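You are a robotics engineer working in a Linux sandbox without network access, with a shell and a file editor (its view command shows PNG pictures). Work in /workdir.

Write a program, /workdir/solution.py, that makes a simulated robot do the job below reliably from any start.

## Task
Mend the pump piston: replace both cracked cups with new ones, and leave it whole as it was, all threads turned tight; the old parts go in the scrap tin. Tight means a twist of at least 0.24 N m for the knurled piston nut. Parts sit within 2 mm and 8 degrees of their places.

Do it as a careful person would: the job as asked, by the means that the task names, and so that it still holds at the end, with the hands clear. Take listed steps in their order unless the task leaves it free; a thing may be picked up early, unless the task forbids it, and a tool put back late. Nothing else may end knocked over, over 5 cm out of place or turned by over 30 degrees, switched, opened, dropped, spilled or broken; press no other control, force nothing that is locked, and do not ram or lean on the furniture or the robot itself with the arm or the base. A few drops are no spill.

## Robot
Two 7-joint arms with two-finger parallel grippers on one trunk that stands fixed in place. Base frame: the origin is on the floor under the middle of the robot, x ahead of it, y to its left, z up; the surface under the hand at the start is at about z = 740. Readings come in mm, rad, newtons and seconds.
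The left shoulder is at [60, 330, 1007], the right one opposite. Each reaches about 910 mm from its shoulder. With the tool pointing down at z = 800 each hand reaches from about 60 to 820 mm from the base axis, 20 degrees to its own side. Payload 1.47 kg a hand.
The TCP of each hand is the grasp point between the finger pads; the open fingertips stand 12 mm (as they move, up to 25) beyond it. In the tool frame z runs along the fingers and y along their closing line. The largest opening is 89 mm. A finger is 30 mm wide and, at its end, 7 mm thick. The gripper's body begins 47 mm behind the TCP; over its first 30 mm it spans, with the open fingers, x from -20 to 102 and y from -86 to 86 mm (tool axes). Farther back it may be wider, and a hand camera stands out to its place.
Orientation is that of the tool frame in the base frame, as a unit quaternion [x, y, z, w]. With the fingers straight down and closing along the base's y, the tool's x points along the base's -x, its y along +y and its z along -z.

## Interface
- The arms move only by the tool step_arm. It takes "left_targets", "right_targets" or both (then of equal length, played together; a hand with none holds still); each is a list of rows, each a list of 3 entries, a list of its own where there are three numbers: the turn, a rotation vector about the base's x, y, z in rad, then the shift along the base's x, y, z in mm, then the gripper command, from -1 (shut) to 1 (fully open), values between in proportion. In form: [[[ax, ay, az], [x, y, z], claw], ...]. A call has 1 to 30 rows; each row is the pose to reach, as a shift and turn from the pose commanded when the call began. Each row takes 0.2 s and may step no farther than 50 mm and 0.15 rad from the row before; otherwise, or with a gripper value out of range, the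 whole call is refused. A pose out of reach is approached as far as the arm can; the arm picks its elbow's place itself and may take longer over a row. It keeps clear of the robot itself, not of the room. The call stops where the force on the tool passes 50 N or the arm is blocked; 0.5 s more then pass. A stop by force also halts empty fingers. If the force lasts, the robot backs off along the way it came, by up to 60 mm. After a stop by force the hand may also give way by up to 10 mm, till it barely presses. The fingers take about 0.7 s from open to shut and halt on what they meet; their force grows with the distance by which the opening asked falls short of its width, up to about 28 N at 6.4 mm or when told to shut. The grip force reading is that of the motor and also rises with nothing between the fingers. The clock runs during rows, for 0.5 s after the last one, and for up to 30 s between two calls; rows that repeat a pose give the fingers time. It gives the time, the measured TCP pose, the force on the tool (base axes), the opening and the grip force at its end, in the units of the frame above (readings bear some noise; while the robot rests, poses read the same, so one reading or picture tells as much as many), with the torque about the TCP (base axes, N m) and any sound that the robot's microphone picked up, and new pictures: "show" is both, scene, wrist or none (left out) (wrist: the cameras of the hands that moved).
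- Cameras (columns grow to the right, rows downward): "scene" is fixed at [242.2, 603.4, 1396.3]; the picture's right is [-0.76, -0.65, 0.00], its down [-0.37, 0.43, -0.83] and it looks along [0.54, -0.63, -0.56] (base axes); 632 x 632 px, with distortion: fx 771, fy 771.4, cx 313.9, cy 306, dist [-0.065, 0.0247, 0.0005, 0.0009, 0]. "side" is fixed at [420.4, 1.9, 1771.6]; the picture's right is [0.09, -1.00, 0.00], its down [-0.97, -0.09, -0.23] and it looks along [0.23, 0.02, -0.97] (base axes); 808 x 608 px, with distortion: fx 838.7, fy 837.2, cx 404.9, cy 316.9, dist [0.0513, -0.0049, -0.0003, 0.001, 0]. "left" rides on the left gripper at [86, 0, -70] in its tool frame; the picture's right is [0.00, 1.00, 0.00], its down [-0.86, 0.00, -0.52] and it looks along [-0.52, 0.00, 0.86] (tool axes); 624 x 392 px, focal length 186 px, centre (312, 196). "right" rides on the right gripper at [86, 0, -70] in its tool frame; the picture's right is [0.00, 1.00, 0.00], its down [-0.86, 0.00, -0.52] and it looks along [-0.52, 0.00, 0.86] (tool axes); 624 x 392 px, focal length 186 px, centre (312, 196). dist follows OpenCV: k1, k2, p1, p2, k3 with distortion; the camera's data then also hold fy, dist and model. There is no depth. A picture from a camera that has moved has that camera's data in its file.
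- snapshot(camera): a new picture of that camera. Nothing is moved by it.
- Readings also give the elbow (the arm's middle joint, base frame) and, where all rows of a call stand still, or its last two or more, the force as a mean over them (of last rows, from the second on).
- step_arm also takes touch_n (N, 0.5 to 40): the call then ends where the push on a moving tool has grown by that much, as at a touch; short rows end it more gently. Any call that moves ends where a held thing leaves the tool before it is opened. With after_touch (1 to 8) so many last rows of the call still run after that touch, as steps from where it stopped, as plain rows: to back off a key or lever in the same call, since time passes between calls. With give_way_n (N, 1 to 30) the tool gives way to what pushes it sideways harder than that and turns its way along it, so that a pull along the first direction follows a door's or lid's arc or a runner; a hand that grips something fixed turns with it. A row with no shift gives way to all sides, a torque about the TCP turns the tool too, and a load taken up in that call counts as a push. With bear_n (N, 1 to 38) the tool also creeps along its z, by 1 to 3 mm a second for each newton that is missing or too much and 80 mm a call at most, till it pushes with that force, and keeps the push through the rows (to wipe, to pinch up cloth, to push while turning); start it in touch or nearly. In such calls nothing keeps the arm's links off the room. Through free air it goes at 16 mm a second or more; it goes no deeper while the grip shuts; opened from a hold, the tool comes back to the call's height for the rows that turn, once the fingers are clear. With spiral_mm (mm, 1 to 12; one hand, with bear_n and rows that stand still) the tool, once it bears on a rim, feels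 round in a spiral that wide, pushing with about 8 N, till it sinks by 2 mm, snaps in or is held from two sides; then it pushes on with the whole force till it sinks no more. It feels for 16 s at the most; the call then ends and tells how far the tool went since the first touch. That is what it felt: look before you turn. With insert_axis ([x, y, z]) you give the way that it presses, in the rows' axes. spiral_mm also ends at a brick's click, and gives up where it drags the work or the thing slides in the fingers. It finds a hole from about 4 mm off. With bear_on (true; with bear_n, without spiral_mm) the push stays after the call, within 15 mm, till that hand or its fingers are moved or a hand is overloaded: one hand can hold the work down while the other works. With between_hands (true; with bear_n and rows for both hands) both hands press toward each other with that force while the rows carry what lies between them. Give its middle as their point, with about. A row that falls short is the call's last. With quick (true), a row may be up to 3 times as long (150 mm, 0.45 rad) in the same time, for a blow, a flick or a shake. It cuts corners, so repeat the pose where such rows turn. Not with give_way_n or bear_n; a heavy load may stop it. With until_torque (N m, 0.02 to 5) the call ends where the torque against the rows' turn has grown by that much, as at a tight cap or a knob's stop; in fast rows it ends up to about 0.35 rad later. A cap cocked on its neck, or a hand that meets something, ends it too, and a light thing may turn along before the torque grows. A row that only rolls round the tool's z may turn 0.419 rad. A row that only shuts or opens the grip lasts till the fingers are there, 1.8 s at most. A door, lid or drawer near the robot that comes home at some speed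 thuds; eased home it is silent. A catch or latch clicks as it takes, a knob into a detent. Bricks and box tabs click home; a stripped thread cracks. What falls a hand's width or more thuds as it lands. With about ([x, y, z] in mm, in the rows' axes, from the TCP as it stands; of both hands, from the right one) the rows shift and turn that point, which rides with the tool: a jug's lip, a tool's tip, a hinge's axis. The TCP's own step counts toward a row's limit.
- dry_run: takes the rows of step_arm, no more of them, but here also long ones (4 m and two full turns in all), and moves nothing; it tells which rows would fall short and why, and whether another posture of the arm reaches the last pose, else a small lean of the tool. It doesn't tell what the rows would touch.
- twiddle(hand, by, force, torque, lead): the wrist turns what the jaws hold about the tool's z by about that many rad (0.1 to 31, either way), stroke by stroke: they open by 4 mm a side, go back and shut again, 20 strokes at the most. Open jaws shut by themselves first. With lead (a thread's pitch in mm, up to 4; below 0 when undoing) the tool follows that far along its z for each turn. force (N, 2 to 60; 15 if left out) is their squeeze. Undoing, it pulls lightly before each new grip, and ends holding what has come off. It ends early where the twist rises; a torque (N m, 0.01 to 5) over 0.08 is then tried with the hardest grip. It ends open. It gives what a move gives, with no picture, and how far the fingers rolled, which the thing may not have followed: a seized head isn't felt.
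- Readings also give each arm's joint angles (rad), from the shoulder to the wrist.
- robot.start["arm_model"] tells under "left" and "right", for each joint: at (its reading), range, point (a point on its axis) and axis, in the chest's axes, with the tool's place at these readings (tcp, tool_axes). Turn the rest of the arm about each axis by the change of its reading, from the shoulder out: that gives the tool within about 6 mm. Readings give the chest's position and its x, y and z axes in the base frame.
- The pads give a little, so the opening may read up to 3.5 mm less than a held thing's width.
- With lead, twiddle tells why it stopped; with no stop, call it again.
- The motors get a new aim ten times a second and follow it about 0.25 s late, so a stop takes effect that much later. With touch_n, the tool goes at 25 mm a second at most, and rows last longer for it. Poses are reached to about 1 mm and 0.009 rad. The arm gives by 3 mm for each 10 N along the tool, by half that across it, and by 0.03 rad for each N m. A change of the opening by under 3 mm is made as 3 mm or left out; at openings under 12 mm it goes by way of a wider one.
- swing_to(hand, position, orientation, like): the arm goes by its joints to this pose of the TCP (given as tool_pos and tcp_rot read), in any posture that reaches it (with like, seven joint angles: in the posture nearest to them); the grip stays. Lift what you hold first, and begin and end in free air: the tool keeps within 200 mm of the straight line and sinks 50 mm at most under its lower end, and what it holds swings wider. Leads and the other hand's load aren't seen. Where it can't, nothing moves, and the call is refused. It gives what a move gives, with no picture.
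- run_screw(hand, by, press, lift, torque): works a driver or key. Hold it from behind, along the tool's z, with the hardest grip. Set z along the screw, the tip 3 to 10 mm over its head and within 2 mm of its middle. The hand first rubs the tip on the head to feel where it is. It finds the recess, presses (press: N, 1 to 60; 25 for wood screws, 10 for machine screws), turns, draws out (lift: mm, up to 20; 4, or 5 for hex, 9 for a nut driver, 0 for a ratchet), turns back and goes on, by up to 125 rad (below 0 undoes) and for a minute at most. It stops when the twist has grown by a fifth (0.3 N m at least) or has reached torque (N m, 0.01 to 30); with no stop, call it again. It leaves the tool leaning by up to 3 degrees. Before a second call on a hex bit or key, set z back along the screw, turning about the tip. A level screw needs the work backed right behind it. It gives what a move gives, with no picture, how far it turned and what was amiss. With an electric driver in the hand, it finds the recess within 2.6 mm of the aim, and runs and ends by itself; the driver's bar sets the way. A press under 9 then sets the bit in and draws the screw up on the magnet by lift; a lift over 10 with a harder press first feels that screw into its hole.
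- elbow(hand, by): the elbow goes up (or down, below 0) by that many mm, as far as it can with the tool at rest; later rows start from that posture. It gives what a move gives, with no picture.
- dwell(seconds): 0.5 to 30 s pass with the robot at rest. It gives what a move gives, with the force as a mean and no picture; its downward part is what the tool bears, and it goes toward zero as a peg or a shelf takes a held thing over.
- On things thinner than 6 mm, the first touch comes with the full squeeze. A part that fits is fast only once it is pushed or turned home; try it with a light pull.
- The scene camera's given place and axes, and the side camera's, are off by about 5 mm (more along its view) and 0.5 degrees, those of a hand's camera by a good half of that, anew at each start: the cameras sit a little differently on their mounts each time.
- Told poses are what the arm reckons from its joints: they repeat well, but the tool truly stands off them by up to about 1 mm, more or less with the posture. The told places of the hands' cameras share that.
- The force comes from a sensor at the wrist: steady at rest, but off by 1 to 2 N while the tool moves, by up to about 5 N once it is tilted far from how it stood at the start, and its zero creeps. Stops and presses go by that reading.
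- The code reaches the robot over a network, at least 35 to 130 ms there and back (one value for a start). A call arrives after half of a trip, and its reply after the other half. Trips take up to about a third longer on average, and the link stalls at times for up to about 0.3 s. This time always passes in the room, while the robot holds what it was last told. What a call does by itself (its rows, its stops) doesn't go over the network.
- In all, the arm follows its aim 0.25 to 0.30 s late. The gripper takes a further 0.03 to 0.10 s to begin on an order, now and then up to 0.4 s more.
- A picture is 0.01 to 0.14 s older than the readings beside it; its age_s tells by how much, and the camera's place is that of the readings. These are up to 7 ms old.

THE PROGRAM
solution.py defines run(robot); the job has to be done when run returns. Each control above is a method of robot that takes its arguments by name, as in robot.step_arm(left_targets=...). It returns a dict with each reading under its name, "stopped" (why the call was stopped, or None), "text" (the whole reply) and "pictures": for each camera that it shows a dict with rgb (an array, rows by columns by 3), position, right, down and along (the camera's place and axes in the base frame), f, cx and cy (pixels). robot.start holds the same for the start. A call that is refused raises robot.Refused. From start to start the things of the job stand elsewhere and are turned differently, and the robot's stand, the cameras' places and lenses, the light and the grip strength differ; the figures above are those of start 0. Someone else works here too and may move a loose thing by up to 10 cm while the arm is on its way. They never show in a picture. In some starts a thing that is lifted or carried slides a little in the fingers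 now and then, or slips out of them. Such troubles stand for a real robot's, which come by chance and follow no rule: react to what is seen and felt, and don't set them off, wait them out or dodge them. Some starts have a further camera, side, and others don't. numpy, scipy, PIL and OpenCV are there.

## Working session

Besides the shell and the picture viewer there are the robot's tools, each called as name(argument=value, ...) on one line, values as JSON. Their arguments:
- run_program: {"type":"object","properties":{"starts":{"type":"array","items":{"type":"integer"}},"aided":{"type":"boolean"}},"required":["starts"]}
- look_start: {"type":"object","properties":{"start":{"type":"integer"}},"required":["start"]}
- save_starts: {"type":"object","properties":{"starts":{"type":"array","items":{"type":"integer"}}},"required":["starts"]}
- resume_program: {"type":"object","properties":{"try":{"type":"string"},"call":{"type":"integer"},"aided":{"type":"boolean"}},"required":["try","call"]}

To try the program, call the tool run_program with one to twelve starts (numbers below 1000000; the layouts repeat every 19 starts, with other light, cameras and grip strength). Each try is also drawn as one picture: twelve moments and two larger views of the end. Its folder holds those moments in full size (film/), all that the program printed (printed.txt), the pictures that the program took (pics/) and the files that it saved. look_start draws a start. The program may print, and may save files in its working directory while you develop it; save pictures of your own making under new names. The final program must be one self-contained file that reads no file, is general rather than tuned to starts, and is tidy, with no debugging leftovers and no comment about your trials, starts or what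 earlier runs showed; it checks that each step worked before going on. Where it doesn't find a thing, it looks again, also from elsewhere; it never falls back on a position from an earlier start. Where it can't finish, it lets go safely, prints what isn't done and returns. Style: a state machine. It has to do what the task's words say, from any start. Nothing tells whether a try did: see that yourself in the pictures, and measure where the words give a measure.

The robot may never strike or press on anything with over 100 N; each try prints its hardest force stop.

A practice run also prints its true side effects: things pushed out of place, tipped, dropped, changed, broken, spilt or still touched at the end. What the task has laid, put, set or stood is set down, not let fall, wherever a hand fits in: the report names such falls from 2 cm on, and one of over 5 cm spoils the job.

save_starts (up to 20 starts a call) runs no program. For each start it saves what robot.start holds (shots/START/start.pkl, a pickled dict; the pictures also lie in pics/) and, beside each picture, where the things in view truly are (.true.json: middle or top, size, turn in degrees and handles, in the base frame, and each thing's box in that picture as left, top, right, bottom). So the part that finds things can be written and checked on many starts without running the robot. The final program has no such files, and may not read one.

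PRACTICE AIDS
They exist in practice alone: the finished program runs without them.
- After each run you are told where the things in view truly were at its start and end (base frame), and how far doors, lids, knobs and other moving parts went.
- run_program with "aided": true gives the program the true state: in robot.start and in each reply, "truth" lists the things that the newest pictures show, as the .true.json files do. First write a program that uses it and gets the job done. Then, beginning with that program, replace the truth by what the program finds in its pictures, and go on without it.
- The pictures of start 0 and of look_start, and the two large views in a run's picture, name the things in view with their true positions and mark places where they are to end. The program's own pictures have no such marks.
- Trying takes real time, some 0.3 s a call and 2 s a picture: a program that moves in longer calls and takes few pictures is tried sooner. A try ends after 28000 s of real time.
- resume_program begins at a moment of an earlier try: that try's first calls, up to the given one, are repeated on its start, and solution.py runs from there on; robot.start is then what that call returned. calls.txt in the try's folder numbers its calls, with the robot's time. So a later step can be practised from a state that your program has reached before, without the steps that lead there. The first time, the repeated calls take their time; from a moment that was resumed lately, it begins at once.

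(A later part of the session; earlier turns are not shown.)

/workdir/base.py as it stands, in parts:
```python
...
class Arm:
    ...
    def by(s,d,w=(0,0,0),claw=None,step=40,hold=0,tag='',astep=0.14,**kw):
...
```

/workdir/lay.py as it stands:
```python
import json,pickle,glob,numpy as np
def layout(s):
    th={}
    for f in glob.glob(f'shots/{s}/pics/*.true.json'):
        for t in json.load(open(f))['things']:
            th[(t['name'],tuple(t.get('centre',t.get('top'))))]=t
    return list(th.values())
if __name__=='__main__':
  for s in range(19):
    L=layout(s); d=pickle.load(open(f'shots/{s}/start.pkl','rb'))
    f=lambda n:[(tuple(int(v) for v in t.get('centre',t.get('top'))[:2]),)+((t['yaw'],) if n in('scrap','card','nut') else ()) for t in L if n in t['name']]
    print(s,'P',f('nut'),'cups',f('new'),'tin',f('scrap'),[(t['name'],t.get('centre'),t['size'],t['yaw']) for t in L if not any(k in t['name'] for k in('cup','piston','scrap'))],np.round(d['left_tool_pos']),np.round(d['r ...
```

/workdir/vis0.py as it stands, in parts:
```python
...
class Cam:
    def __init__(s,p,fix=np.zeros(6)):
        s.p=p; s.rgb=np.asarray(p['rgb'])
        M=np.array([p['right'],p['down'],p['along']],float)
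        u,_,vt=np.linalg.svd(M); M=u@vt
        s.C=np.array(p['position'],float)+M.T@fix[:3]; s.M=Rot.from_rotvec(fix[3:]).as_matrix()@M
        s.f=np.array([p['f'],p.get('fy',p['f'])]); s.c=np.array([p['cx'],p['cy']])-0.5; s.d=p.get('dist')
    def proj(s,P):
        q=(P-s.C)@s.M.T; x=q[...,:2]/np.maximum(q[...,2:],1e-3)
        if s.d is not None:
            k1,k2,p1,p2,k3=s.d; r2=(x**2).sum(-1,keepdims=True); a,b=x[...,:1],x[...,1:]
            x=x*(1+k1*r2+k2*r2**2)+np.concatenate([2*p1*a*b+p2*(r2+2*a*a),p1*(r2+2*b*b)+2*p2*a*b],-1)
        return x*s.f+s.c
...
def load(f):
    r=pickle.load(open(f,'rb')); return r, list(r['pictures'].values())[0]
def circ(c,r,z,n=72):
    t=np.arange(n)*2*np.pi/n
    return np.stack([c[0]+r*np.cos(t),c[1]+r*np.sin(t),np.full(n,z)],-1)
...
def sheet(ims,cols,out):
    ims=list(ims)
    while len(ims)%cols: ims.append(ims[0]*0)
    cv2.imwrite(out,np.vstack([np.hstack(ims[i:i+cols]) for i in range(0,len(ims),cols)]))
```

View /tmp/a.png

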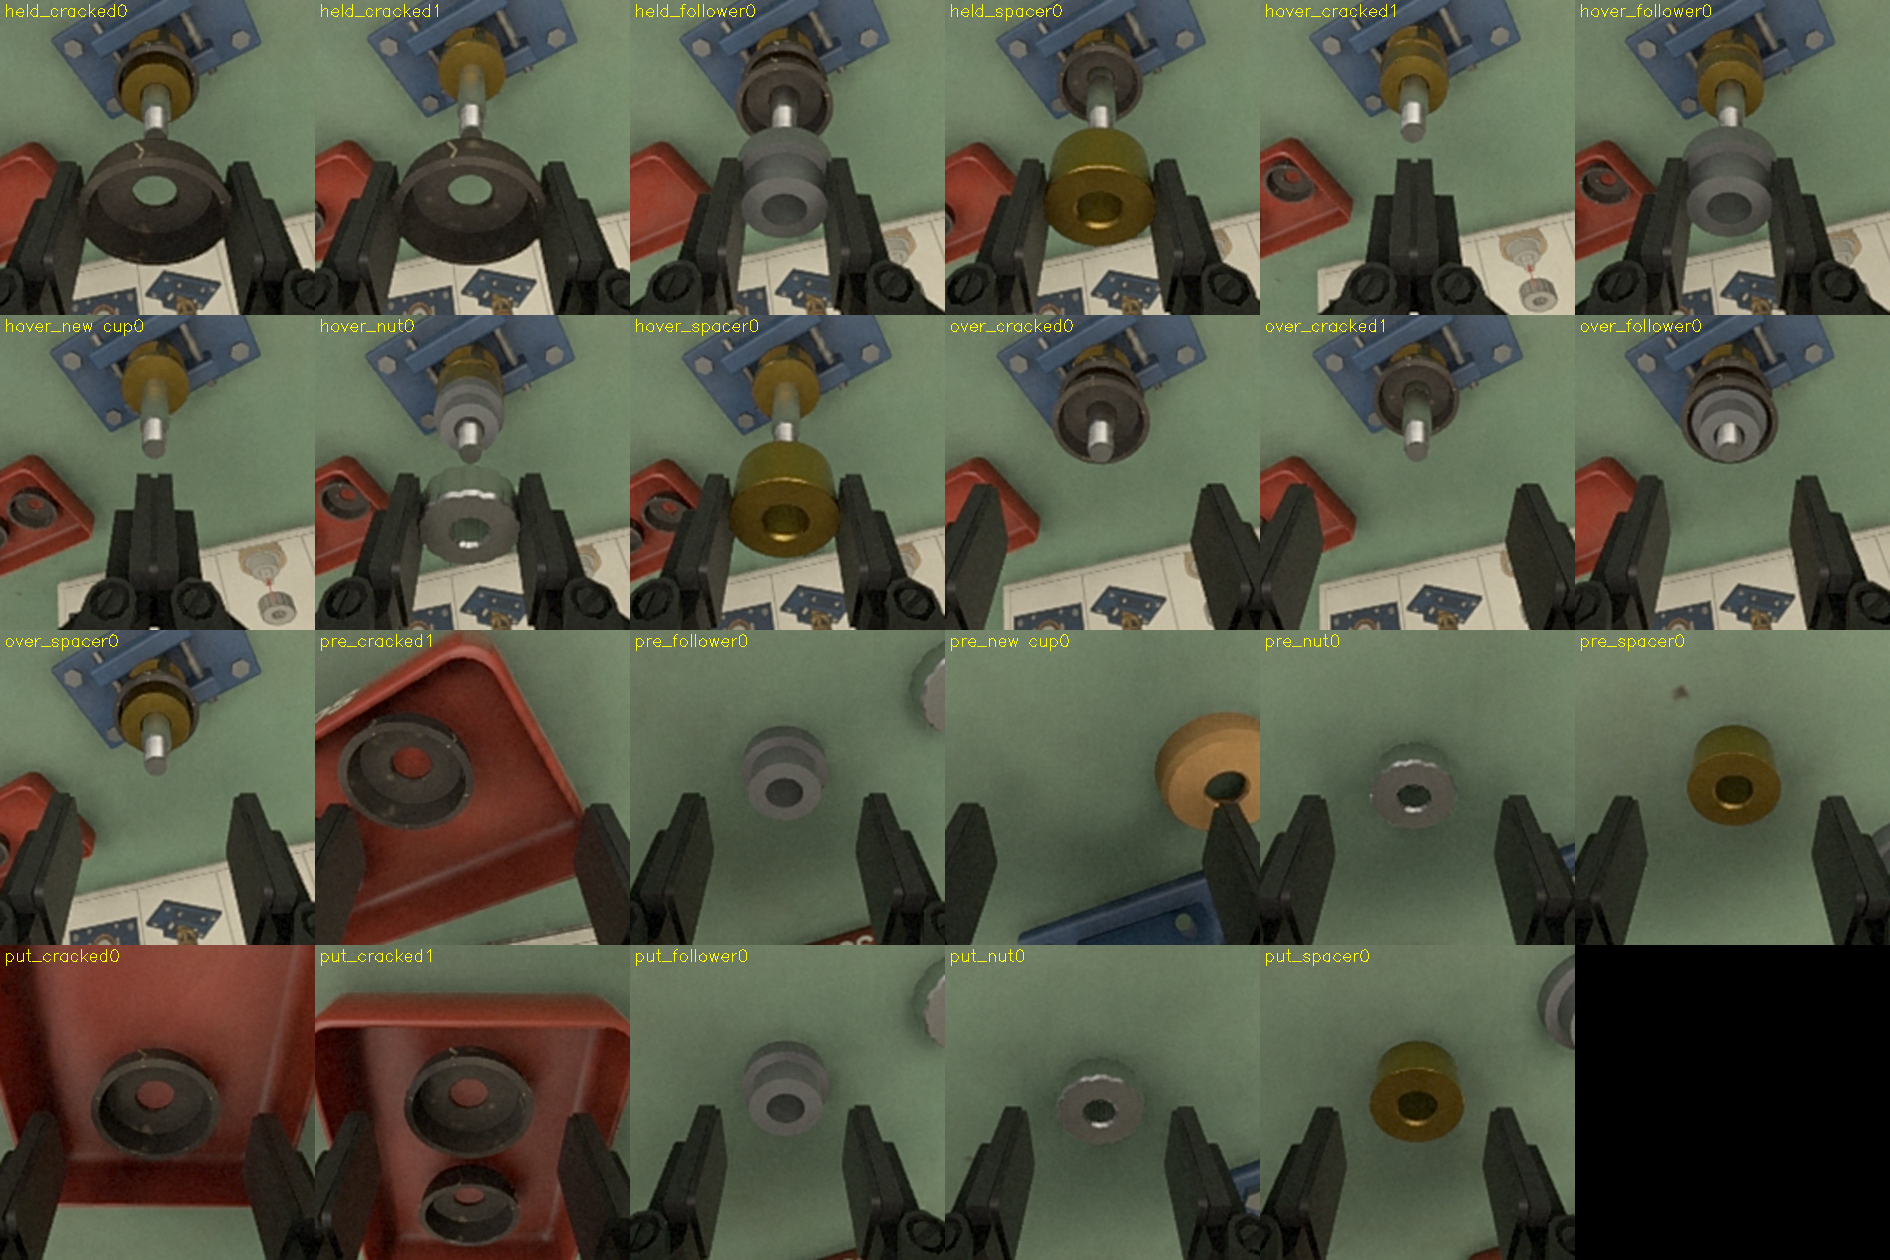

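View /tmp/b.png

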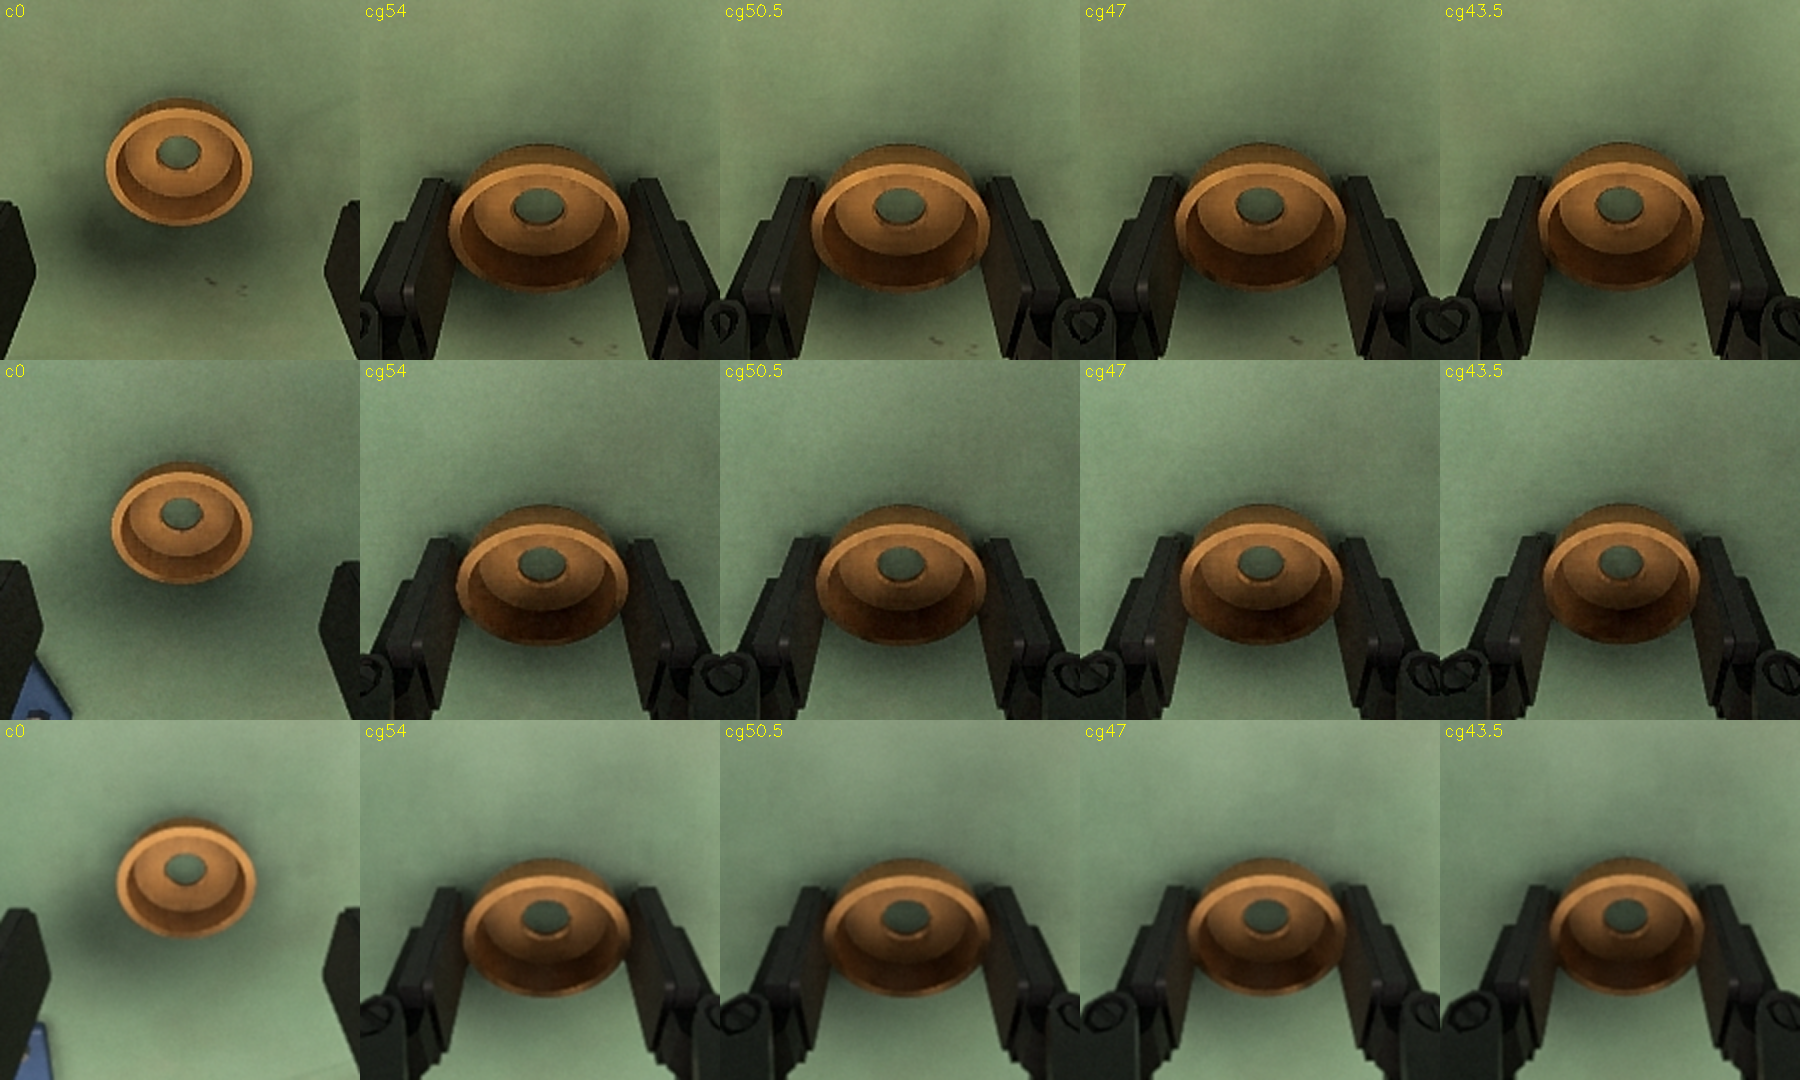

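```bash
cd /workdir; cat > c1.py <<'E'
from vis0 import *
from lay import layout
import scipy.ndimage as ni
cal=pickle.load(open('cal.pkl','rb'))
def lab(rgb):
    x=np.log(cv2.GaussianBlur(rgb.astype(np.float32),(0,0),.8)+6); return np.stack([x[...,0]-x[...,1],x[...,2]-x[...,1],x[...,1]],-1)
def tab(cam):
    L=lab(cam.rgb); G=np.stack(np.meshgrid(np.arange(300,850,10.),np.arange(-400,400,10.),[740]),-1).reshape(-1,3)
    u=np.round(cam.proj(G)).astype(int); ok=(u>=0).all(1)&(u[:,0]<L.shape[1])&(u[:,1]<L.shape[0]); v=L[u[ok,1],u[ok,0]]
    v=v[(v[:,0]<-.06)&(v[:,1]<-.06)]; t=np.median(v,0); return L-t,t,np.percentile(v-t,[2,98],axis=0)
def samp(cam,L,P):
    u=cam.proj(P); return np.stack([ni.map_coordinates(L[...,k],u.T[::-1],order=1) for k in range(3)],-1)
def st(v): return ' '.join(f'[{a:.2f} {b:.2f} {c:.2f}]' for a,b,c in np.percentile(v,[10,50,90],axis=0).T)
for s,(h,x,P) in cal.items():
    r,p=load(f'runs/007_start{s}/p1.pkl'); cam=Cam(p,x[:6]); L,t,sp=tab(cam)
    print(s,'table',np.round(t,2),np.round(sp.T,2).tolist())
    print('  nut top',st(samp(cam,L,circ(P,12,884))))
    print('  plate',st(samp(cam,L,np.array([[P[0]-38,P[1]+y,748] for y in range(-40,40,4)]))))
    T=[t for t in layout(s) if 'scrap' in t['name']][0]['top']; print('  tin',st(samp(cam,L,circ(T,25,744))))
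    r,p=load(f'runs/007_start{s}/c0.pkl'); cam=Cam(p); L,t,sp=tab(cam); c=[t for t in r['truth'] if 'new' in t['name']]
    k='left' if 'left' in r['pictures'] else 'right'
    print('  cup',st(samp(cam,L,np.vstack([circ(r['last'][k+'_tool_pos'],q,755) for q in (18,24)]))))
fix=np.load('fix2.npy')
for n,c,q,z in (('put_spacer0',[479.4,-270],14,763),('put_follower0',[480,-190],12,763),('put_nut0',[480,-110],12,755),('over_cracked0',[600,-10],22,857),('over_spacer0',[600,-10],15,842),('over_follower0',[600,-10],12,869),('hover_new cup0',[600,-10],16,815)):
    r,p=load(f'runs/006_start2/{n}.pkl'); cam=Cam(p,fix); L,t,sp=tab(cam); print(n,st(samp(cam,L,circ(c,q,z))))
for s in range(19):
    d=pickle.load(open(f'shots/{s}/start.pkl','rb'))
    print(s,[(k,np.round(tab(Cam(p))[1],2).tolist()) for k,p in d['pictures'].items()])
E
python c1.py
```

```text
0 table [-0.12 -0.31  5.01] [[-0.05, 0.04], [-0.03, 0.05], [-0.45, 0.17]]
  nut top [0.17 0.18 0.19] [0.12 0.13 0.15] [-0.85 -0.76 -0.70]
  plate [0.02 0.04 0.05] [0.28 0.40 0.41] [-0.54 -0.51 -0.46]
  tin [1.03 1.13 1.19] [-0.11 -0.08 -0.05] [-0.87 -0.81 -0.73]
  cup [0.45 0.51 0.60] [-0.48 -0.36 -0.25] [-0.86 -0.40 -0.21]
1 table [-0.17 -0.22  5.18] [[-0.05, 0.07], [-0.03, 0.04], [-0.7, 0.15]]
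  nut top [0.17 0.18 0.19] [0.11 0.12 0.13] [-0.49 -0.44 -0.40]
  plate [-0.03 0.01 0.04] [0.39 0.42 0.44] [-0.60 -0.58 -0.54]
  tin [1.03 1.12 1.18] [-0.10 -0.08 -0.05] [-0.95 -0.91 -0.84]
  cup [0.32 0.49 0.55] [-0.36 -0.31 -0.22] [-0.61 -0.30 -0.03]
2 table [-0.16 -0.3   4.8 ] [[-0.04, 0.06], [-0.02, 0.04], [-0.76, 0.15]]
  nut top [0.20 0.21 0.22] [0.10 0.12 0.13] [-0.52 -0.46 -0.41]
  plate [-0.00 0.03 0.05] [0.39 0.43 0.44] [-0.63 -0.61 -0.59]
  tin [1.07 1.16 1.22] [-0.11 -0.08 -0.04] [-0.99 -0.94 -0.86]
  cup [0.42 0.51 0.60] [-0.42 -0.31 -0.23] [-1.12 -0.54 -0.14]
5 table [-0.13 -0.27  4.88] [[-0.04, 0.05], [-0.03, 0.05], [-0.6, 0.18]]
  nut top [0.19 0.20 0.21] [0.10 0.12 0.13] [-0.69 -0.65 -0.60]
  plate [-0.00 0.04 0.05] [0.32 0.42 0.44] [-0.71 -0.68 -0.59]
  tin [1.09 1.18 1.25] [-0.12 -0.09 -0.06] [-1.09 -1.03 -0.96]
  cup [0.36 0.52 0.61] [-0.48 -0.33 -0.21] [-0.93 -0.41 -0.13]
8 table [-0.14 -0.29  5.13] [[-0.04, 0.05], [-0.03, 0.04], [-0.47, 0.14]]
  nut top [0.19 0.19 0.20] [0.10 0.11 0.12] [-0.57 -0.55 -0.51]
  plate [-0.00 0.02 0.03] [0.38 0.42 0.43] [-0.66 -0.64 -0.59]
  tin [1.04 1.12 1.19] [-0.10 -0.07 -0.05] [-1.03 -0.98 -0.92]
  cup [0.43 0.53 0.59] [-0.45 -0.37 -0.30] [-0.94 -0.67 -0.19]
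12 table [-0.21 -0.19  5.04] [[-0.05, 0.12], [-0.03, 0.1], [-1.34, 0.26]]
  nut top [0.18 0.19 0.20] [0.12 0.13 0.14] [-0.88 -0.77 -0.68]
  plate [0.00 0.02 0.04] [0.34 0.41 0.43] [-0.55 -0.52 -0.47]
  tin [1.07 1.15 1.21] [-0.10 -0.07 -0.05] [-1.02 -0.98 -0.92]
  cup [0.41 0.50 0.57] [-0.41 -0.34 -0.24] [-0.80 -0.39 -0.08]
14 table [-0.14 -0.23  5.02] [[-0.05, 0.05], [-0.02, 0.06], [-0.57, 0.18]]
  nut top [0.19 0.20 0.20] [0.12 0.13 0.14] [-0.72 -0.67 -0.59]
  plate [0.03 0.04 0.06] [0.31 0.40 0.42] [-0.56 -0.51 -0.44]
  tin [1.04 1.14 1.19] [-0.08 -0.06 -0.04] [-0.96 -0.92 -0.82]
  cup [-0.01 0.49 0.59] [-0.43 -0.28 -0.00] [-0.89 -0.49 -0.24]
18 table [-0.12 -0.29  5.1 ] [[-0.05, 0.04], [-0.03, 0.05], [-0.46, 0.12]]
  nut top [0.17 0.18 0.18] [0.13 0.14 0.14] [-0.75 -0.68 -0.65]
  plate [0.00 0.02 0.03] [0.40 0.42 0.44] [-0.59 -0.55 -0.54]
  tin [1.04 1.12 1.19] [-0.11 -0.08 -0.06] [-0.90 -0.85 -0.78]
  cup [0.29 0.51 0.58] [-0.44 -0.35 -0.17] [-0.68 -0.44 -0.21]
put_spacer0 [0.45 0.46 0.48] [-0.98 -0.90 -0.80] [-1.11 -1.06 -0.99]
put_follower0 [0.17 0.18 0.19] [0.18 0.19 0.20] [-0.45 -0.36 -0.30]
put_nut0 [0.19 0.20 0.21] [0.12 0.13 0.15] [-0.54 -0.50 -0.45]
over_cracked0 [0.23 0.28 0.32] [0.06 0.09 0.14] [-1.41 -1.17 -0.76]
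over_spacer0 [0.19 0.44 0.45] [-0.88 -0.81 0.17] [-0.86 -0.70 -0.09]
over_follower0 [0.17 0.18 0.19] [0.16 0.20 0.22] [-0.43 -0.25 -0.20]
hover_new cup0 [0.06 0.44 0.45] [-0.87 -0.79 -0.01] [-0.76 -0.61 -0.31]
0 [('scene', [-0.17000000178813934, -0.28999999165534973, 5.0]), ('right', [-0.11999999731779099, -0.30000001192092896, 5.050000190734863]), ('left', [-0.11999999731779099, -0.3199999928474426, 5.010000228881836]), ('side', [-0.07999999821186066, -0.30000001192092896, 4.800000190734863])]
1 [('scene', [-0.14000000059604645, -0.23999999463558197, 5.119999885559082]), ('right', [-0.17000000178813934, -0.2199999988079071, 5.099999904632568]), ('left', [-0.17000000178813934, -0.23000000417232513, 5.110000133514404]), ('side', [-0.11999999731779099, -0.25999999046325684, 4.880000114440918])]
2 [('scene', [-0.18000000715255737, -0.28999999165534973, 4.940000057220459]), ('right', [-0.1599999964237213, -0.28999999165534973, 4.869999885559082]), ('left', [-0.18000000715255737, -0.2800000011920929, 5.039999961853027]), ('side', [-0.20000000298023224, -0.2800000011920929, 4.650000095367432])]
3 [('scene', [-0.18000000715255737, -0.1899999976158142, 5.079999923706055]), ('right', [-0.20000000298023224, -0.20999999344348907, 5.010000228881836]), ('left', [-0.18000000715255737, -0.23000000417232513, 5.019999980926514]), ('side', [-0.18000000715255737, -0.23000000417232513, 5.059999942779541])]
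4 [('scene', [-0.1599999964237213, -0.2800000011920929, 4.869999885559082]), ('right', [-0.15000000596046448, -0.25, 5.070000171661377]), ('left', [-0.18000000715255737, -0.25, 5.039999961853027]), ('side', [-0.14000000059604645, -0.23999999463558197, 5.019999980926514])]
5 [('scene', [-0.1899999976158142, -0.25, 5.019999980926514]), ('right', [-0.14000000059604645, -0.27000001072883606, 4.929999828338623]), ('left', [-0.15000000596046448, -0.25999999046325684, 5.070000171661377]), ('side', [-0.17000000178813934, -0.27000001072883606, 4.860000133514404])]
6 [('scene', [-0.1599999964237213, -0.30000001192092896, 4.800000190734863]), ('right', [-0.20999999344348907, -0.25999999046325684, 4.889999866485596]), ('left', [-0.23000000417232513, -0.25, 4.849999904632568]), ('side', [-0.10999999940395355, -0.3100000023841858, 4.829999923706055])]
7 [('scene', [-0.1599999964237213, -0.25999999046325684, 5.039999961853027]), ('right', [-0.15000000596046448, -0.2800000011920929, 5.039999961853027]), ('left', [-0.1899999976158142, -0.25999999046325684, 4.96999979019165]), ('side', [-0.1899999976158142, -0.25999999046325684, 4.710000038146973])]
8 [('scene', [-0.15000000596046448, -0.23999999463558197, 5.010000228881836]), ('right', [-0.15000000596046448, -0.28999999165534973, 5.139999866485596]), ('left', [-0.1899999976158142, -0.23999999463558197, 5.059999942779541]), ('side', [-0.15000000596046448, -0.25, 4.980000019073486])]
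9 [('scene', [-0.10999999940395355, -0.3100000023841858, 5.019999980926514]), ('right', [-0.15000000596046448, -0.30000001192092896, 5.139999866485596]), ('left', [-0.1599999964237213, -0.28999999165534973, 5.050000190734863]), ('side', [-0.1599999964237213, -0.30000001192092896, 4.710000038146973])]
10 [('scene', [-0.20000000298023224, -0.25999999046325684, 5.050000190734863]), ('right', [-0.15000000596046448, -0.2800000011920929, 4.980000019073486]), ('left', [-0.17000000178813934, -0.2800000011920929, 5.059999942779541]), ('side', [-0.14000000059604645, -0.28999999165534973, 4.5])]
11 [('scene', [-0.11999999731779099, -0.30000001192092896, 4.980000019073486]), ('right', [-0.14000000059604645, -0.28999999165534973, 5.079999923706055]), ('left', [-0.15000000596046448, -0.27000001072883606, 4.940000057220459]), ('side', [-0.10000000149011612, -0.3100000023841858, 5.010000228881836])]
12 [('scene', [-0.20999999344348907, -0.23000000417232513, 4.929999828338623]), ('right', [-0.20999999344348907, -0.18000000715255737, 5.179999828338623]), ('left', [-0.20000000298023224, -0.20999999344348907, 5.010000228881836]), ('side', [-0.2199999988079071, -0.20999999344348907, 4.78000020980835])]
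13 [('scene', [-0.1599999964237213, -0.25, 5.130000114440918]), ('right', [-0.17000000178813934, -0.23999999463558197, 5.03000020980835]), ('left', [-0.17000000178813934, -0.23000000417232513, 5.179999828338623]), ('side', [-0.14000000059604645, -0.2800000011920929, 4.869999885559082])]
14 [('scene', [-0.1599999964237213, -0.27000001072883606, 4.769999980926514]), ('right', [-0.1599999964237213, -0.23000000417232513, 4.949999809265137]), ('left', [-0.14000000059604645, -0.23999999463558197, 4.980000019073486]), ('side', [-0.10999999940395355, -0.25999999046325684, 4.710000038146973])]
15 [('scene', [-0.20000000298023224, -0.23999999463558197, 5.0]), ('right', [-0.1899999976158142, -0.25, 5.019999980926514]), ('left', [-0.1899999976158142, -0.20000000298023224, 5.0]), ('side', [-0.20000000298023224, -0.23000000417232513, 4.949999809265137])]
16 [('scene', [-0.18000000715255737, -0.2199999988079071, 4.829999923706055]), ('right', [-0.1599999964237213, -0.2800000011920929, 4.920000076293945]), ('left', [-0.1899999976158142, -0.25999999046325684, 5.019999980926514]), ('side', [-0.1599999964237213, -0.27000001072883606, 4.710000038146973])]
17 [('scene', [-0.23999999463558197, -0.23000000417232513, 4.920000076293945]), ('right', [-0.1899999976158142, -0.2199999988079071, 5.059999942779541]), ('left', [-0.1899999976158142, -0.23999999463558197, 5.019999980926514]), ('side', [-0.18000000715255737, -0.25, 4.659999847412109])]
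18 [('scene', [-0.09000000357627869, -0.3199999928474426, 5.170000076293945]), ('right', [-0.10999999940395355, -0.28999999165534973, 5.130000114440918]), ('left', [-0.12999999523162842, -0.28999999165534973, 5.099999904632568]), ('side', [-0.11999999731779099, -0.27000001072883606, 5.130000114440918])]
```

```bash
mkdir -p /workdir/src; cd /workdir; cat > src/a_head.py <<'E'
"""Mend the pump piston: strip it, scrap the cracked cups, rebuild it with new ones, tighten the nut.

Lengths are in mm, angles of the hand in degrees, all in the robot's base frame unless named "tool".
"""
import itertools
from dataclasses import dataclass, replace
from functools import cached_property

import cv2
import numpy as np
from scipy.spatial.transform import Rotation

X, Y, Z = np.eye(3)
TABLE_Z = 740.0
FULL_GAP = 88.9

# The piston: seats are the heights of the parts' undersides above the table.
STACK = (("cup", 75.0), ("spacer", 79.0), ("cup", 102.0), ("follower", 106.0))
NUT_SEAT, ROD_TOP, PITCH = 129.0, 143.7, 1.75
FIXTURE_HALF, FIXTURE_HEIGHT = np.array([70.0, 45.0]), 36.0
TIN_HALF, TIN_HEIGHT, TIN_FLOOR = np.array([80.0, 55.0]), 30.0, 4.0

# Colours as (log red/green, log blue/green), less those of the table in the same picture.
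TABLE, PLAIN, BLUE, RED, ORANGE, BRASS, HIDDEN = range(7)
COLOURS = np.array([(0, 0), (.19, .14), (.02, .42), (1.13, -.08), (.52, -.34), (.45, -.85)], np.float32)

# A hand camera's nominal place and its right, down and viewing axes, in the tool frame.
MOUNT = np.array([86.2, 0.0, -70.2])
MOUNT_AXES = np.array([[0, 1, 0], [-.8561, 0, -.5168], [-.5168, 0, .8561]])


# ---------------------------------------------------------------- geometry

def unit(v):
    return v / np.linalg.norm(v, axis=-1, keepdims=True)


def heading(degrees):
    return np.array([np.cos(np.radians(degrees)), np.sin(np.radians(degrees)), 0.0])


def at(place, z):
    return np.array([place[0], place[1], z], float)


def apart(a, b):
    return np.linalg.norm(np.asarray(a)[..., :2] - np.asarray(b)[..., :2], axis=-1)


def lattice(*ticks):
    return np.stack(np.meshgrid(*ticks, indexing="ij"), -1).reshape(-1, len(ticks)).astype(float)


def spokes(axis, count):
    """Unit vectors all round an axis."""
    first = unit(np.cross(axis, Y if abs(axis[1]) < .9 else X))
    angle = np.arange(count)[:, None] * 2 * np.pi / count
    return np.cos(angle) * first + np.sin(angle) * np.cross(axis, first)


def fingertip(gap):
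    """How far the fingertips stand beyond the TCP: they swing on 55 mm links."""
    return np.sqrt(55.0 ** 2 - (35.465 - (FULL_GAP - gap) / 2) ** 2) - 30.04


def finger_boxes(gap):
    """The fingers and their links as (x, y, z) ranges in the tool frame."""
    y, z = gap / 2, fingertip(gap)
    one = [((-16, 16), (y, y + 8), (z - 17, z)), ((-16, 16), (y, y + 13), (z - 42, z - 17)),
           ((-16, 16), (y - 2, y + 24), (z - 60, z - 36)), ((-8, 8), (20, y + 38), (-70, z - 52))]
    return one + [(bx, (-by[1], -by[0]), bz) for bx, by, bz in one]


@dataclass(frozen=True)
class Shape:
    """A turned part: its half section as (radius, height) corners, and how it is gripped."""
    section: tuple
    colour: int
    width: float            # between the pads
    hold: float             # the fingertips' height above its underside
    squeeze: float = 0.0    # the opening asked for when it is gripped
    symmetric: bool = False

    @property
    def radius(self):
        return max(r for r, _ in self.section)

    @property
    def height(self):
        return max(h for _, h in self.section)

    @cached_property
    def solid(self):
        raster = np.zeros((160, 160), np.uint8)
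        cv2.fillPoly(raster, [np.round(np.array(self.section) * 4 + (0, 8)).astype(np.int32)], 1)
        return cv2.erode(raster, np.ones((3, 3), np.uint8)) > 0

    def rings(self, centre, axis, count=24):
        return np.vstack([centre + r * spokes(axis, count) + (h - self.height / 2) * axis
                          for r, h in self.section])

    def outline(self, centre, axis, eye):
        """Points and directions of the edges that are seen from eye."""
        points, tangents = [], []
        for r, h in self.section:
            round_ = spokes(axis, int(r * 1.5) + 12)
            points.append(centre + r * round_ + (h - self.height / 2) * axis)
            tangents.append(np.cross(axis, round_))
        sight = eye - centre - axis * ((eye - centre) @ axis)
        reach = np.linalg.norm(sight)
        for (r, low), (r_top, high) in zip(self.section, self.section[1:]):
            if r == r_top and high > low and reach > 1.5 * r:
                heights = np.arange(low + 2, high, 3.0)[:, None] - self.height / 2
                for side in (-1, 1):
                    flank = (sight * r / reach + side * np.cross(axis, sight) * np.sqrt(1 - (r / reach) ** 2))
                    points.append(centre + flank * r / reach + heights * axis)
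                    tangents.append(np.tile(axis, (len(heights), 1)))
        points, tangents = np.vstack(points), np.vstack(tangents)
        rays = points[:, None] - centre + unit(eye - points)[:, None] * np.arange(.8, 58, .8)[:, None]
        along = rays @ axis
        column = np.linalg.norm(rays - along[..., None] * axis, axis=-1) * 4
        row = (along + self.height / 2) * 4 + 8
        blocked = self.solid[tuple(np.clip(np.round([row, column]), 0, 159).astype(int))].any(1)
        return points[~blocked], tangents[~blocked]


CUP_SECTION = ((8.4, 0), (22.5, 0), (26, 15), (22.5, 15), (20, 4), (8.4, 4))
SHAPES = {
    "cup": Shape(CUP_SECTION, ORANGE, 51.5, 3.0, squeeze=44.5),
    "cracked cup": Shape(CUP_SECTION, PLAIN, 51.5, 3.0),
    "spacer": Shape(((8.4, 0), (19.3, 0), (19.3, 23), (8.4, 23)), BRASS, 38.6, 12.5, symmetric=True),
    "follower": Shape(((8.4, 0), (19.3, 0), (19.3, 10), (15, 10), (15, 23), (8.4, 23)), PLAIN, 29.8, 12.5),
    "nut": Shape(((6.2, 0), (17.6, 0), (17.6, 15), (6.2, 15)), PLAIN, 35.6, 3.0, symmetric=True),
}


@dataclass
class Part:
    kind: str
    centre: np.ndarray
    axis: np.ndarray        # from its underside to its top
    score: float = 1.0      # the share of its outline that the picture shows

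    @property
    def shape(self):
        return SHAPES[self.kind]

    def points(self):
        return self.shape.rings(self.centre, self.axis)


@dataclass
class Rectangle:
    centre: np.ndarray
    yaw: float
    half: np.ndarray

    def point(self, u, v, z):
        return at(self.centre, z) + np.multiply.outer(u, heading(self.yaw)) \
            + np.multiply.outer(v, heading(self.yaw + 90))

    def corners(self, z):
        return self.point(*(lattice((-1, 1), (-1, 1)) * self.half).T, z)

    def distance(self, points):
        """Level distance from its border; below zero inside."""
        local = (points[..., :2] - self.centre[:2]) @ np.array([heading(self.yaw), heading(self.yaw + 90)])[:, :2].T
        over = np.abs(local) - self.half
        return np.linalg.norm(np.maximum(over, 0), axis=-1) + np.minimum(over.max(-1), 0)

E
cat > src/b_view.py <<'E'

# ---------------------------------------------------------------- seeing

class View:
    """A picture of a hand camera, with its colours sorted and the hand itself masked."""

    def __init__(self, picture, correction, gap):
        u, _, vt = np.linalg.svd(np.array([picture[k] for k in ("right", "down", "along")], float))
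        self.axes = u @ vt
        self.tool_axes = self.axes.T @ MOUNT_AXES
        self.tcp = np.array(picture["position"], float) - self.tool_axes @ MOUNT
        self.eye = self.from_tool(MOUNT + correction)
        self.focal, self.middle = picture["f"], np.array([picture["cx"], picture["cy"]]) - .5
        self.rgb = np.asarray(picture["rgb"], np.float32)
        self.gap = gap

        log = np.log(cv2.GaussianBlur(self.rgb, (0, 0), .8) + 8)
        self.tones = np.dstack([log[..., 0] - log[..., 1], log[..., 2] - log[..., 1], log[..., 1]])
        greenish = (self.tones[..., :2] < -.06).all(2)
        if greenish.any():
            self.tones -= np.median(self.tones[greenish], 0)
        misfit = np.linalg.norm(self.tones[:, :, None, :2] - COLOURS, axis=-1)
        self.labels = cv2.medianBlur(misfit.argmin(2).astype(np.uint8), 3)
        self.labels[self.hand_mask] = HIDDEN

    def from_tool(self, points):
        return self.tcp + np.asarray(points) @ self.tool_axes.T

    def project(self, points):
        local = (points - self.eye) @ self.axes.T
        return local[..., :2] / np.maximum(local[..., 2:], 1.0) * self.focal + self.middle

    def ground(self, pixels, z):
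        """Where the pixels' rays meet the level z."""
        flat = (np.asarray(pixels, float) - self.middle) / self.focal
        rays = np.concatenate([flat, np.ones_like(flat[..., :1])], -1) @ self.axes
        return self.eye + rays * (z - self.eye[2]) / np.minimum(rays[..., 2:], -1e-3)

    def covered(self, *bodies, margin=0):
        """The pixels within the convex outlines of these sets of points."""
        mask = np.zeros(self.rgb.shape[:2], np.uint8)
        for points in bodies:
            pixels = np.clip(self.project(points), -3000, 3000)
            cv2.fillConvexPoly(mask, cv2.convexHull(np.round(pixels).astype(np.int32)), 1)
        return cv2.dilate(mask, np.ones((2 * margin + 1,) * 2, np.uint8)) > 0

    @cached_property
    def hand_mask(self):
        boxes = finger_boxes(self.gap) + [((-20, 22), (-40, 40), (-70, -45))]
        return self.covered(*(self.from_tool(lattice(*box)) for box in boxes), margin=2)

    def hide(self, *bodies):
        self.labels[self.covered(*bodies, margin=3)] = HIDDEN

    def labels_at(self, points):
        pixels = np.round(self.project(points)).astype(int)
        inside = ((pixels >= 0) & (pixels < self.labels.shape[::-1])).all(-1)
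        pixels[~inside] = 0
        return np.where(inside, self.labels[pixels[..., 1], pixels[..., 0]], HIDDEN)

    def share(self, points, *colours):
        """The share of these colours among those of the points that aren't hidden."""
        labels = self.labels_at(points)
        return np.isin(labels, colours).sum(-1) / np.maximum((labels != HIDDEN).sum(-1), 1)

    @staticmethod
    def sample(image, pixels):
        grid = pixels.astype(np.float32).reshape(-1, pixels.shape[-2], 2)
        return cv2.remap(image, grid, None, cv2.INTER_LINEAR).reshape(pixels.shape[:-1] + image.shape[2:])

    @cached_property
    def structure(self):
        weighted = self.tones * np.float32([2, 2, 1])
        gx, gy = (cv2.Scharr(weighted, cv2.CV_32F, *order, scale=1 / 32) for order in ((1, 0), (0, 1)))
        return np.dstack([(gx * gx).sum(2), (gx * gy).sum(2), (gy * gy).sum(2)])

    def normals(self, points, tangents):
        return unit(self.project(points + .1 * tangents) - self.project(points) + 1e-9)[..., ::-1] * (1, -1)

    def edges(self, points, normals):
        """The picture's contrast across and along the edges through these points."""
        xx, xy, yy = np.moveaxis(self.sample(self.structure, self.project(points)), -1, 0)
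        across = xx * normals[..., 0] ** 2 + 2 * xy * normals[..., 0] * normals[..., 1] + yy * normals[..., 1] ** 2
        return np.sqrt(np.maximum(across, 0)), np.sqrt(np.maximum(xx + yy - across, 0))


def search(merit, spans, step, finest):
    """The best of a lattice of offsets, refined down to the finest step."""
    best = np.zeros(len(spans))
    while True:
        tries = best + lattice(*(np.arange(-np.ceil(s / step), np.ceil(s / step) + 1) * step for s in spans))
        best = tries[np.argmax(merit(tries))]
        if step <= finest:
            return best
        spans, step = [step] * len(spans), step / 3


def camera_correction(view):
    """How far the camera sits off its nominal place, from the outline of the wide open fingers."""
    lines = [((14.9, 47.5, 10.1), (14.9, 50.5, 10.1), (1, 0, 1)), ((14.9, 51.5, 9), (14.9, 51.5, -3), (0, 1, 0)),
             ((11, 45.1, 11.9), (-11, 45.1, 11.9), (0, -1, 0)), ((-16.3, 45.1, 7), (-16.3, 45.1, -14), (0, -1, 0))]
    points, normals = [], []
    for line, side in itertools.product(lines, (1, -1)):
        start, end, outward = np.array(line) * (1, side, 1)
        on_edge = view.from_tool(np.linspace(start, end, 10))
        normal = view.normals(on_edge, view.tool_axes @ unit(end - start))
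        away = view.project(on_edge + view.tool_axes @ outward) - view.project(on_edge)
        points.append(on_edge)
        normals.append(normal * np.sign((normal * away).sum(1, keepdims=True)))
    points, normals = np.vstack(points), np.vstack(normals)
    grey = cv2.GaussianBlur(view.rgb.mean(2), (0, 0), .7)
    moves = MOUNT_AXES @ view.tool_axes.T

    def contrast(shifts):
        pixels = view.project(points - (shifts @ moves)[:, None])
        rise = view.sample(grey, pixels + .7 * normals) - view.sample(grey, pixels - .7 * normals)
        return np.sqrt(np.maximum(rise, 0)).mean(1)

    sight = unit(MOUNT_AXES @ -MOUNT + (0, 0, 8))
    basis = np.array([X, np.cross(sight, X), 2.5 * sight])
    shift = search(lambda tries: contrast(tries @ basis), (6, 6, 5), .6, .05) @ basis
    return shift @ MOUNT_AXES, contrast(shift[None])[0] ** 2


def refine(view, part, directions, spans, step=1.0):
    """Shift a part along these directions until its outline lies on the picture's edges."""
    directions = np.array(directions)
    for finest in (step, .1):
        points, tangents = part.shape.outline(part.centre, part.axis, view.eye)
        if part.kind == "cup" and finest < step and view.gap < part.shape.width:
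            closing = view.tool_axes[:, 1]
            points = points - np.outer((points - part.centre) @ closing, closing) * (1 - view.gap / 52)
        seen = view.labels_at(points) != HIDDEN
        if seen.mean() < .3:
            return replace(part, score=0.0)
        points, normals = points[seen], view.normals(points[seen], tangents[seen])

        def merit(tries):
            across, along = view.edges(points + (tries @ directions)[:, None], normals)
            return (np.log1p(across / .05) - np.log1p(along / .05)).mean(1)

        shift = search(merit, spans, step, finest) @ directions
        part = replace(part, centre=part.centre + shift)
        spans = [min(span, 2 * step) for span in spans]
    across, along = view.edges(points + shift, normals)
    return replace(part, score=float(np.mean((across > .02) & (across > 2.5 * along))))

E
cat > t1.py <<'E'
import sys,pickle,time
exec(open('src/a_head.py').read()+open('src/b_view.py').read())
from vis0 import sheet,Cam
def vw(f,corr=np.zeros(3)):
    r=pickle.load(open(f,'rb')); h,p=list(r['pictures'].items())[0]
    return View(p,corr,r['last'][h+'_finger_gap']),r
PAL=np.array([(60,120,60),(170,170,170),(255,80,0),(0,0,255),(0,150,255),(0,255,255),(40,0,40)],np.uint8)
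def crop(v,parts,half=55,sc=4,centre=None):
    u=np.round(v.project(parts[0].centre if centre is None else centre)).astype(int)
    u=np.clip(u,-100,[720,490])
    im=cv2.copyMakeBorder(v.rgb,200,200,200,200,0)[u[1]-half+200:u[1]+half+200,u[0]-half+200:u[0]+half+200]
    im=cv2.resize(np.clip(255*(im/255)**.7,0,255).astype(np.uint8),None,fx=sc,fy=sc,interpolation=cv2.INTER_CUBIC)[...,::-1].copy()
    for p in parts:
        for q in (v.project(p.shape.outline(p.centre,p.axis,v.eye)[0])-u+half+0.5)*sc-0.5: cv2.circle(im,tuple(np.round(q).astype(int)),1,(255,255,0),-1)
    return im
if __name__=='__main__':
    cal=pickle.load(open('cal.pkl','rb')); C={}
    for s,(h,x,P) in cal.items():
        for k in('left','right'):
            t=time.time(); v,_=vw(f'runs/007_start{s}/f_{k}_89.pkl'); c,q=camera_correction(v); C[s,k]=c
            if k==h:
                o=[camera_correction(vw(f'runs/007_start{s}/{n}.pkl')[0]) for n in('survey','p0','p2')]
                print(s,np.round(MOUNT_AXES@c,2),round(q),np.round(x[:3],2),[(np.round(MOUNT_AXES@a,2).tolist(),round(b)) for a,b in o],round(time.time()-t,2))
    pickle.dump(C,open('corr.pkl','wb'))
    ims=[]
    for f in ('007_start0/f_left_89','007_start5/f_right_40','007_start14/survey','007_start8/p7','006_start2/hover_new cup0','006_start2/put_cracked1'):
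        s=int(f.split('start')[1].split('/')[0]); h=list(pickle.load(open(f'runs/{f}.pkl','rb'))['pictures'])[0]
        v,_=vw(f'runs/{f}.pkl',C[s,h]); im=(255*(v.rgb/255)**.6).astype(np.uint8)[...,::-1].copy()
        cv2.drawContours(im,cv2.findContours(v.hand_mask.astype(np.uint8),cv2.RETR_LIST,cv2.CHAIN_APPROX_NONE)[0],-1,(0,0,255))
        ims.append(np.vstack([im,PAL[v.labels]]))
    sheet(ims,3,'/tmp/a.png')
E
python t1.py
```

```text
0 [-0.18  1.11  6.13] 88 [-0.39  1.02  3.43] [([-0.13, 1.17, 6.11], 58), ([-0.16, 1.19, 6.04], 59), ([-0.18, 1.11, 6.13], 79)] 0.47
1 [ 0.   -1.13 -0.5 ] 62 [ 0.23 -1.53  0.12] [([0.0, -1.17, -0.43], 45), ([-0.02, -1.13, -0.5], 55), ([0.0, -1.13, -0.5], 47)] 0.37
2 [ 1.07 -1.56  4.32] 41 [ 1.38 -2.05  4.42] [([1.07, -1.55, 4.56], 37), ([1.09, -1.53, 4.55], 42), ([1.07, -1.55, 4.5], 36)] 0.37
5 [-1.58  1.55 -5.2 ] 40 [-0.83  1.51 -6.09] [([-1.56, 1.56, -5.09], 39), ([-1.58, 1.55, -5.2], 37), ([-1.56, 1.67, -5.18], 35)] 0.36
8 [-0.27 -0.46 -4.41] 55 [-0.13 -0.22 -2.99] [([-0.24, -0.46, -4.41], 50), ([-0.24, -0.34, -4.4], 55), ([-0.24, -0.43, -4.25], 42)] 0.36
12 [-1.13  0.51 -0.93] 49 [-0.93  0.74 -0.33] [([-1.2, 0.51, -0.93], 41), ([-1.18, 0.53, -1.0], 51), ([-1.09, 0.51, -0.93], 39)] 0.37
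14 [-2.22  3.48 -1.57] 58 [-1.76  3.5  -2.59] [([-2.24, 3.49, -1.75], 40), ([-2.2, 3.48, -1.86], 49), ([-2.2, 3.49, -1.75], 56)] 0.38
18 [ 3.38 -2.55 -1.9 ] 69 [ 3.51 -1.97 -1.98] [([3.4, -2.57, -2.01], 44), ([3.42, -2.5, -2.04], 63), ([3.42, -2.58, -2.13], 63)] 0.36
```

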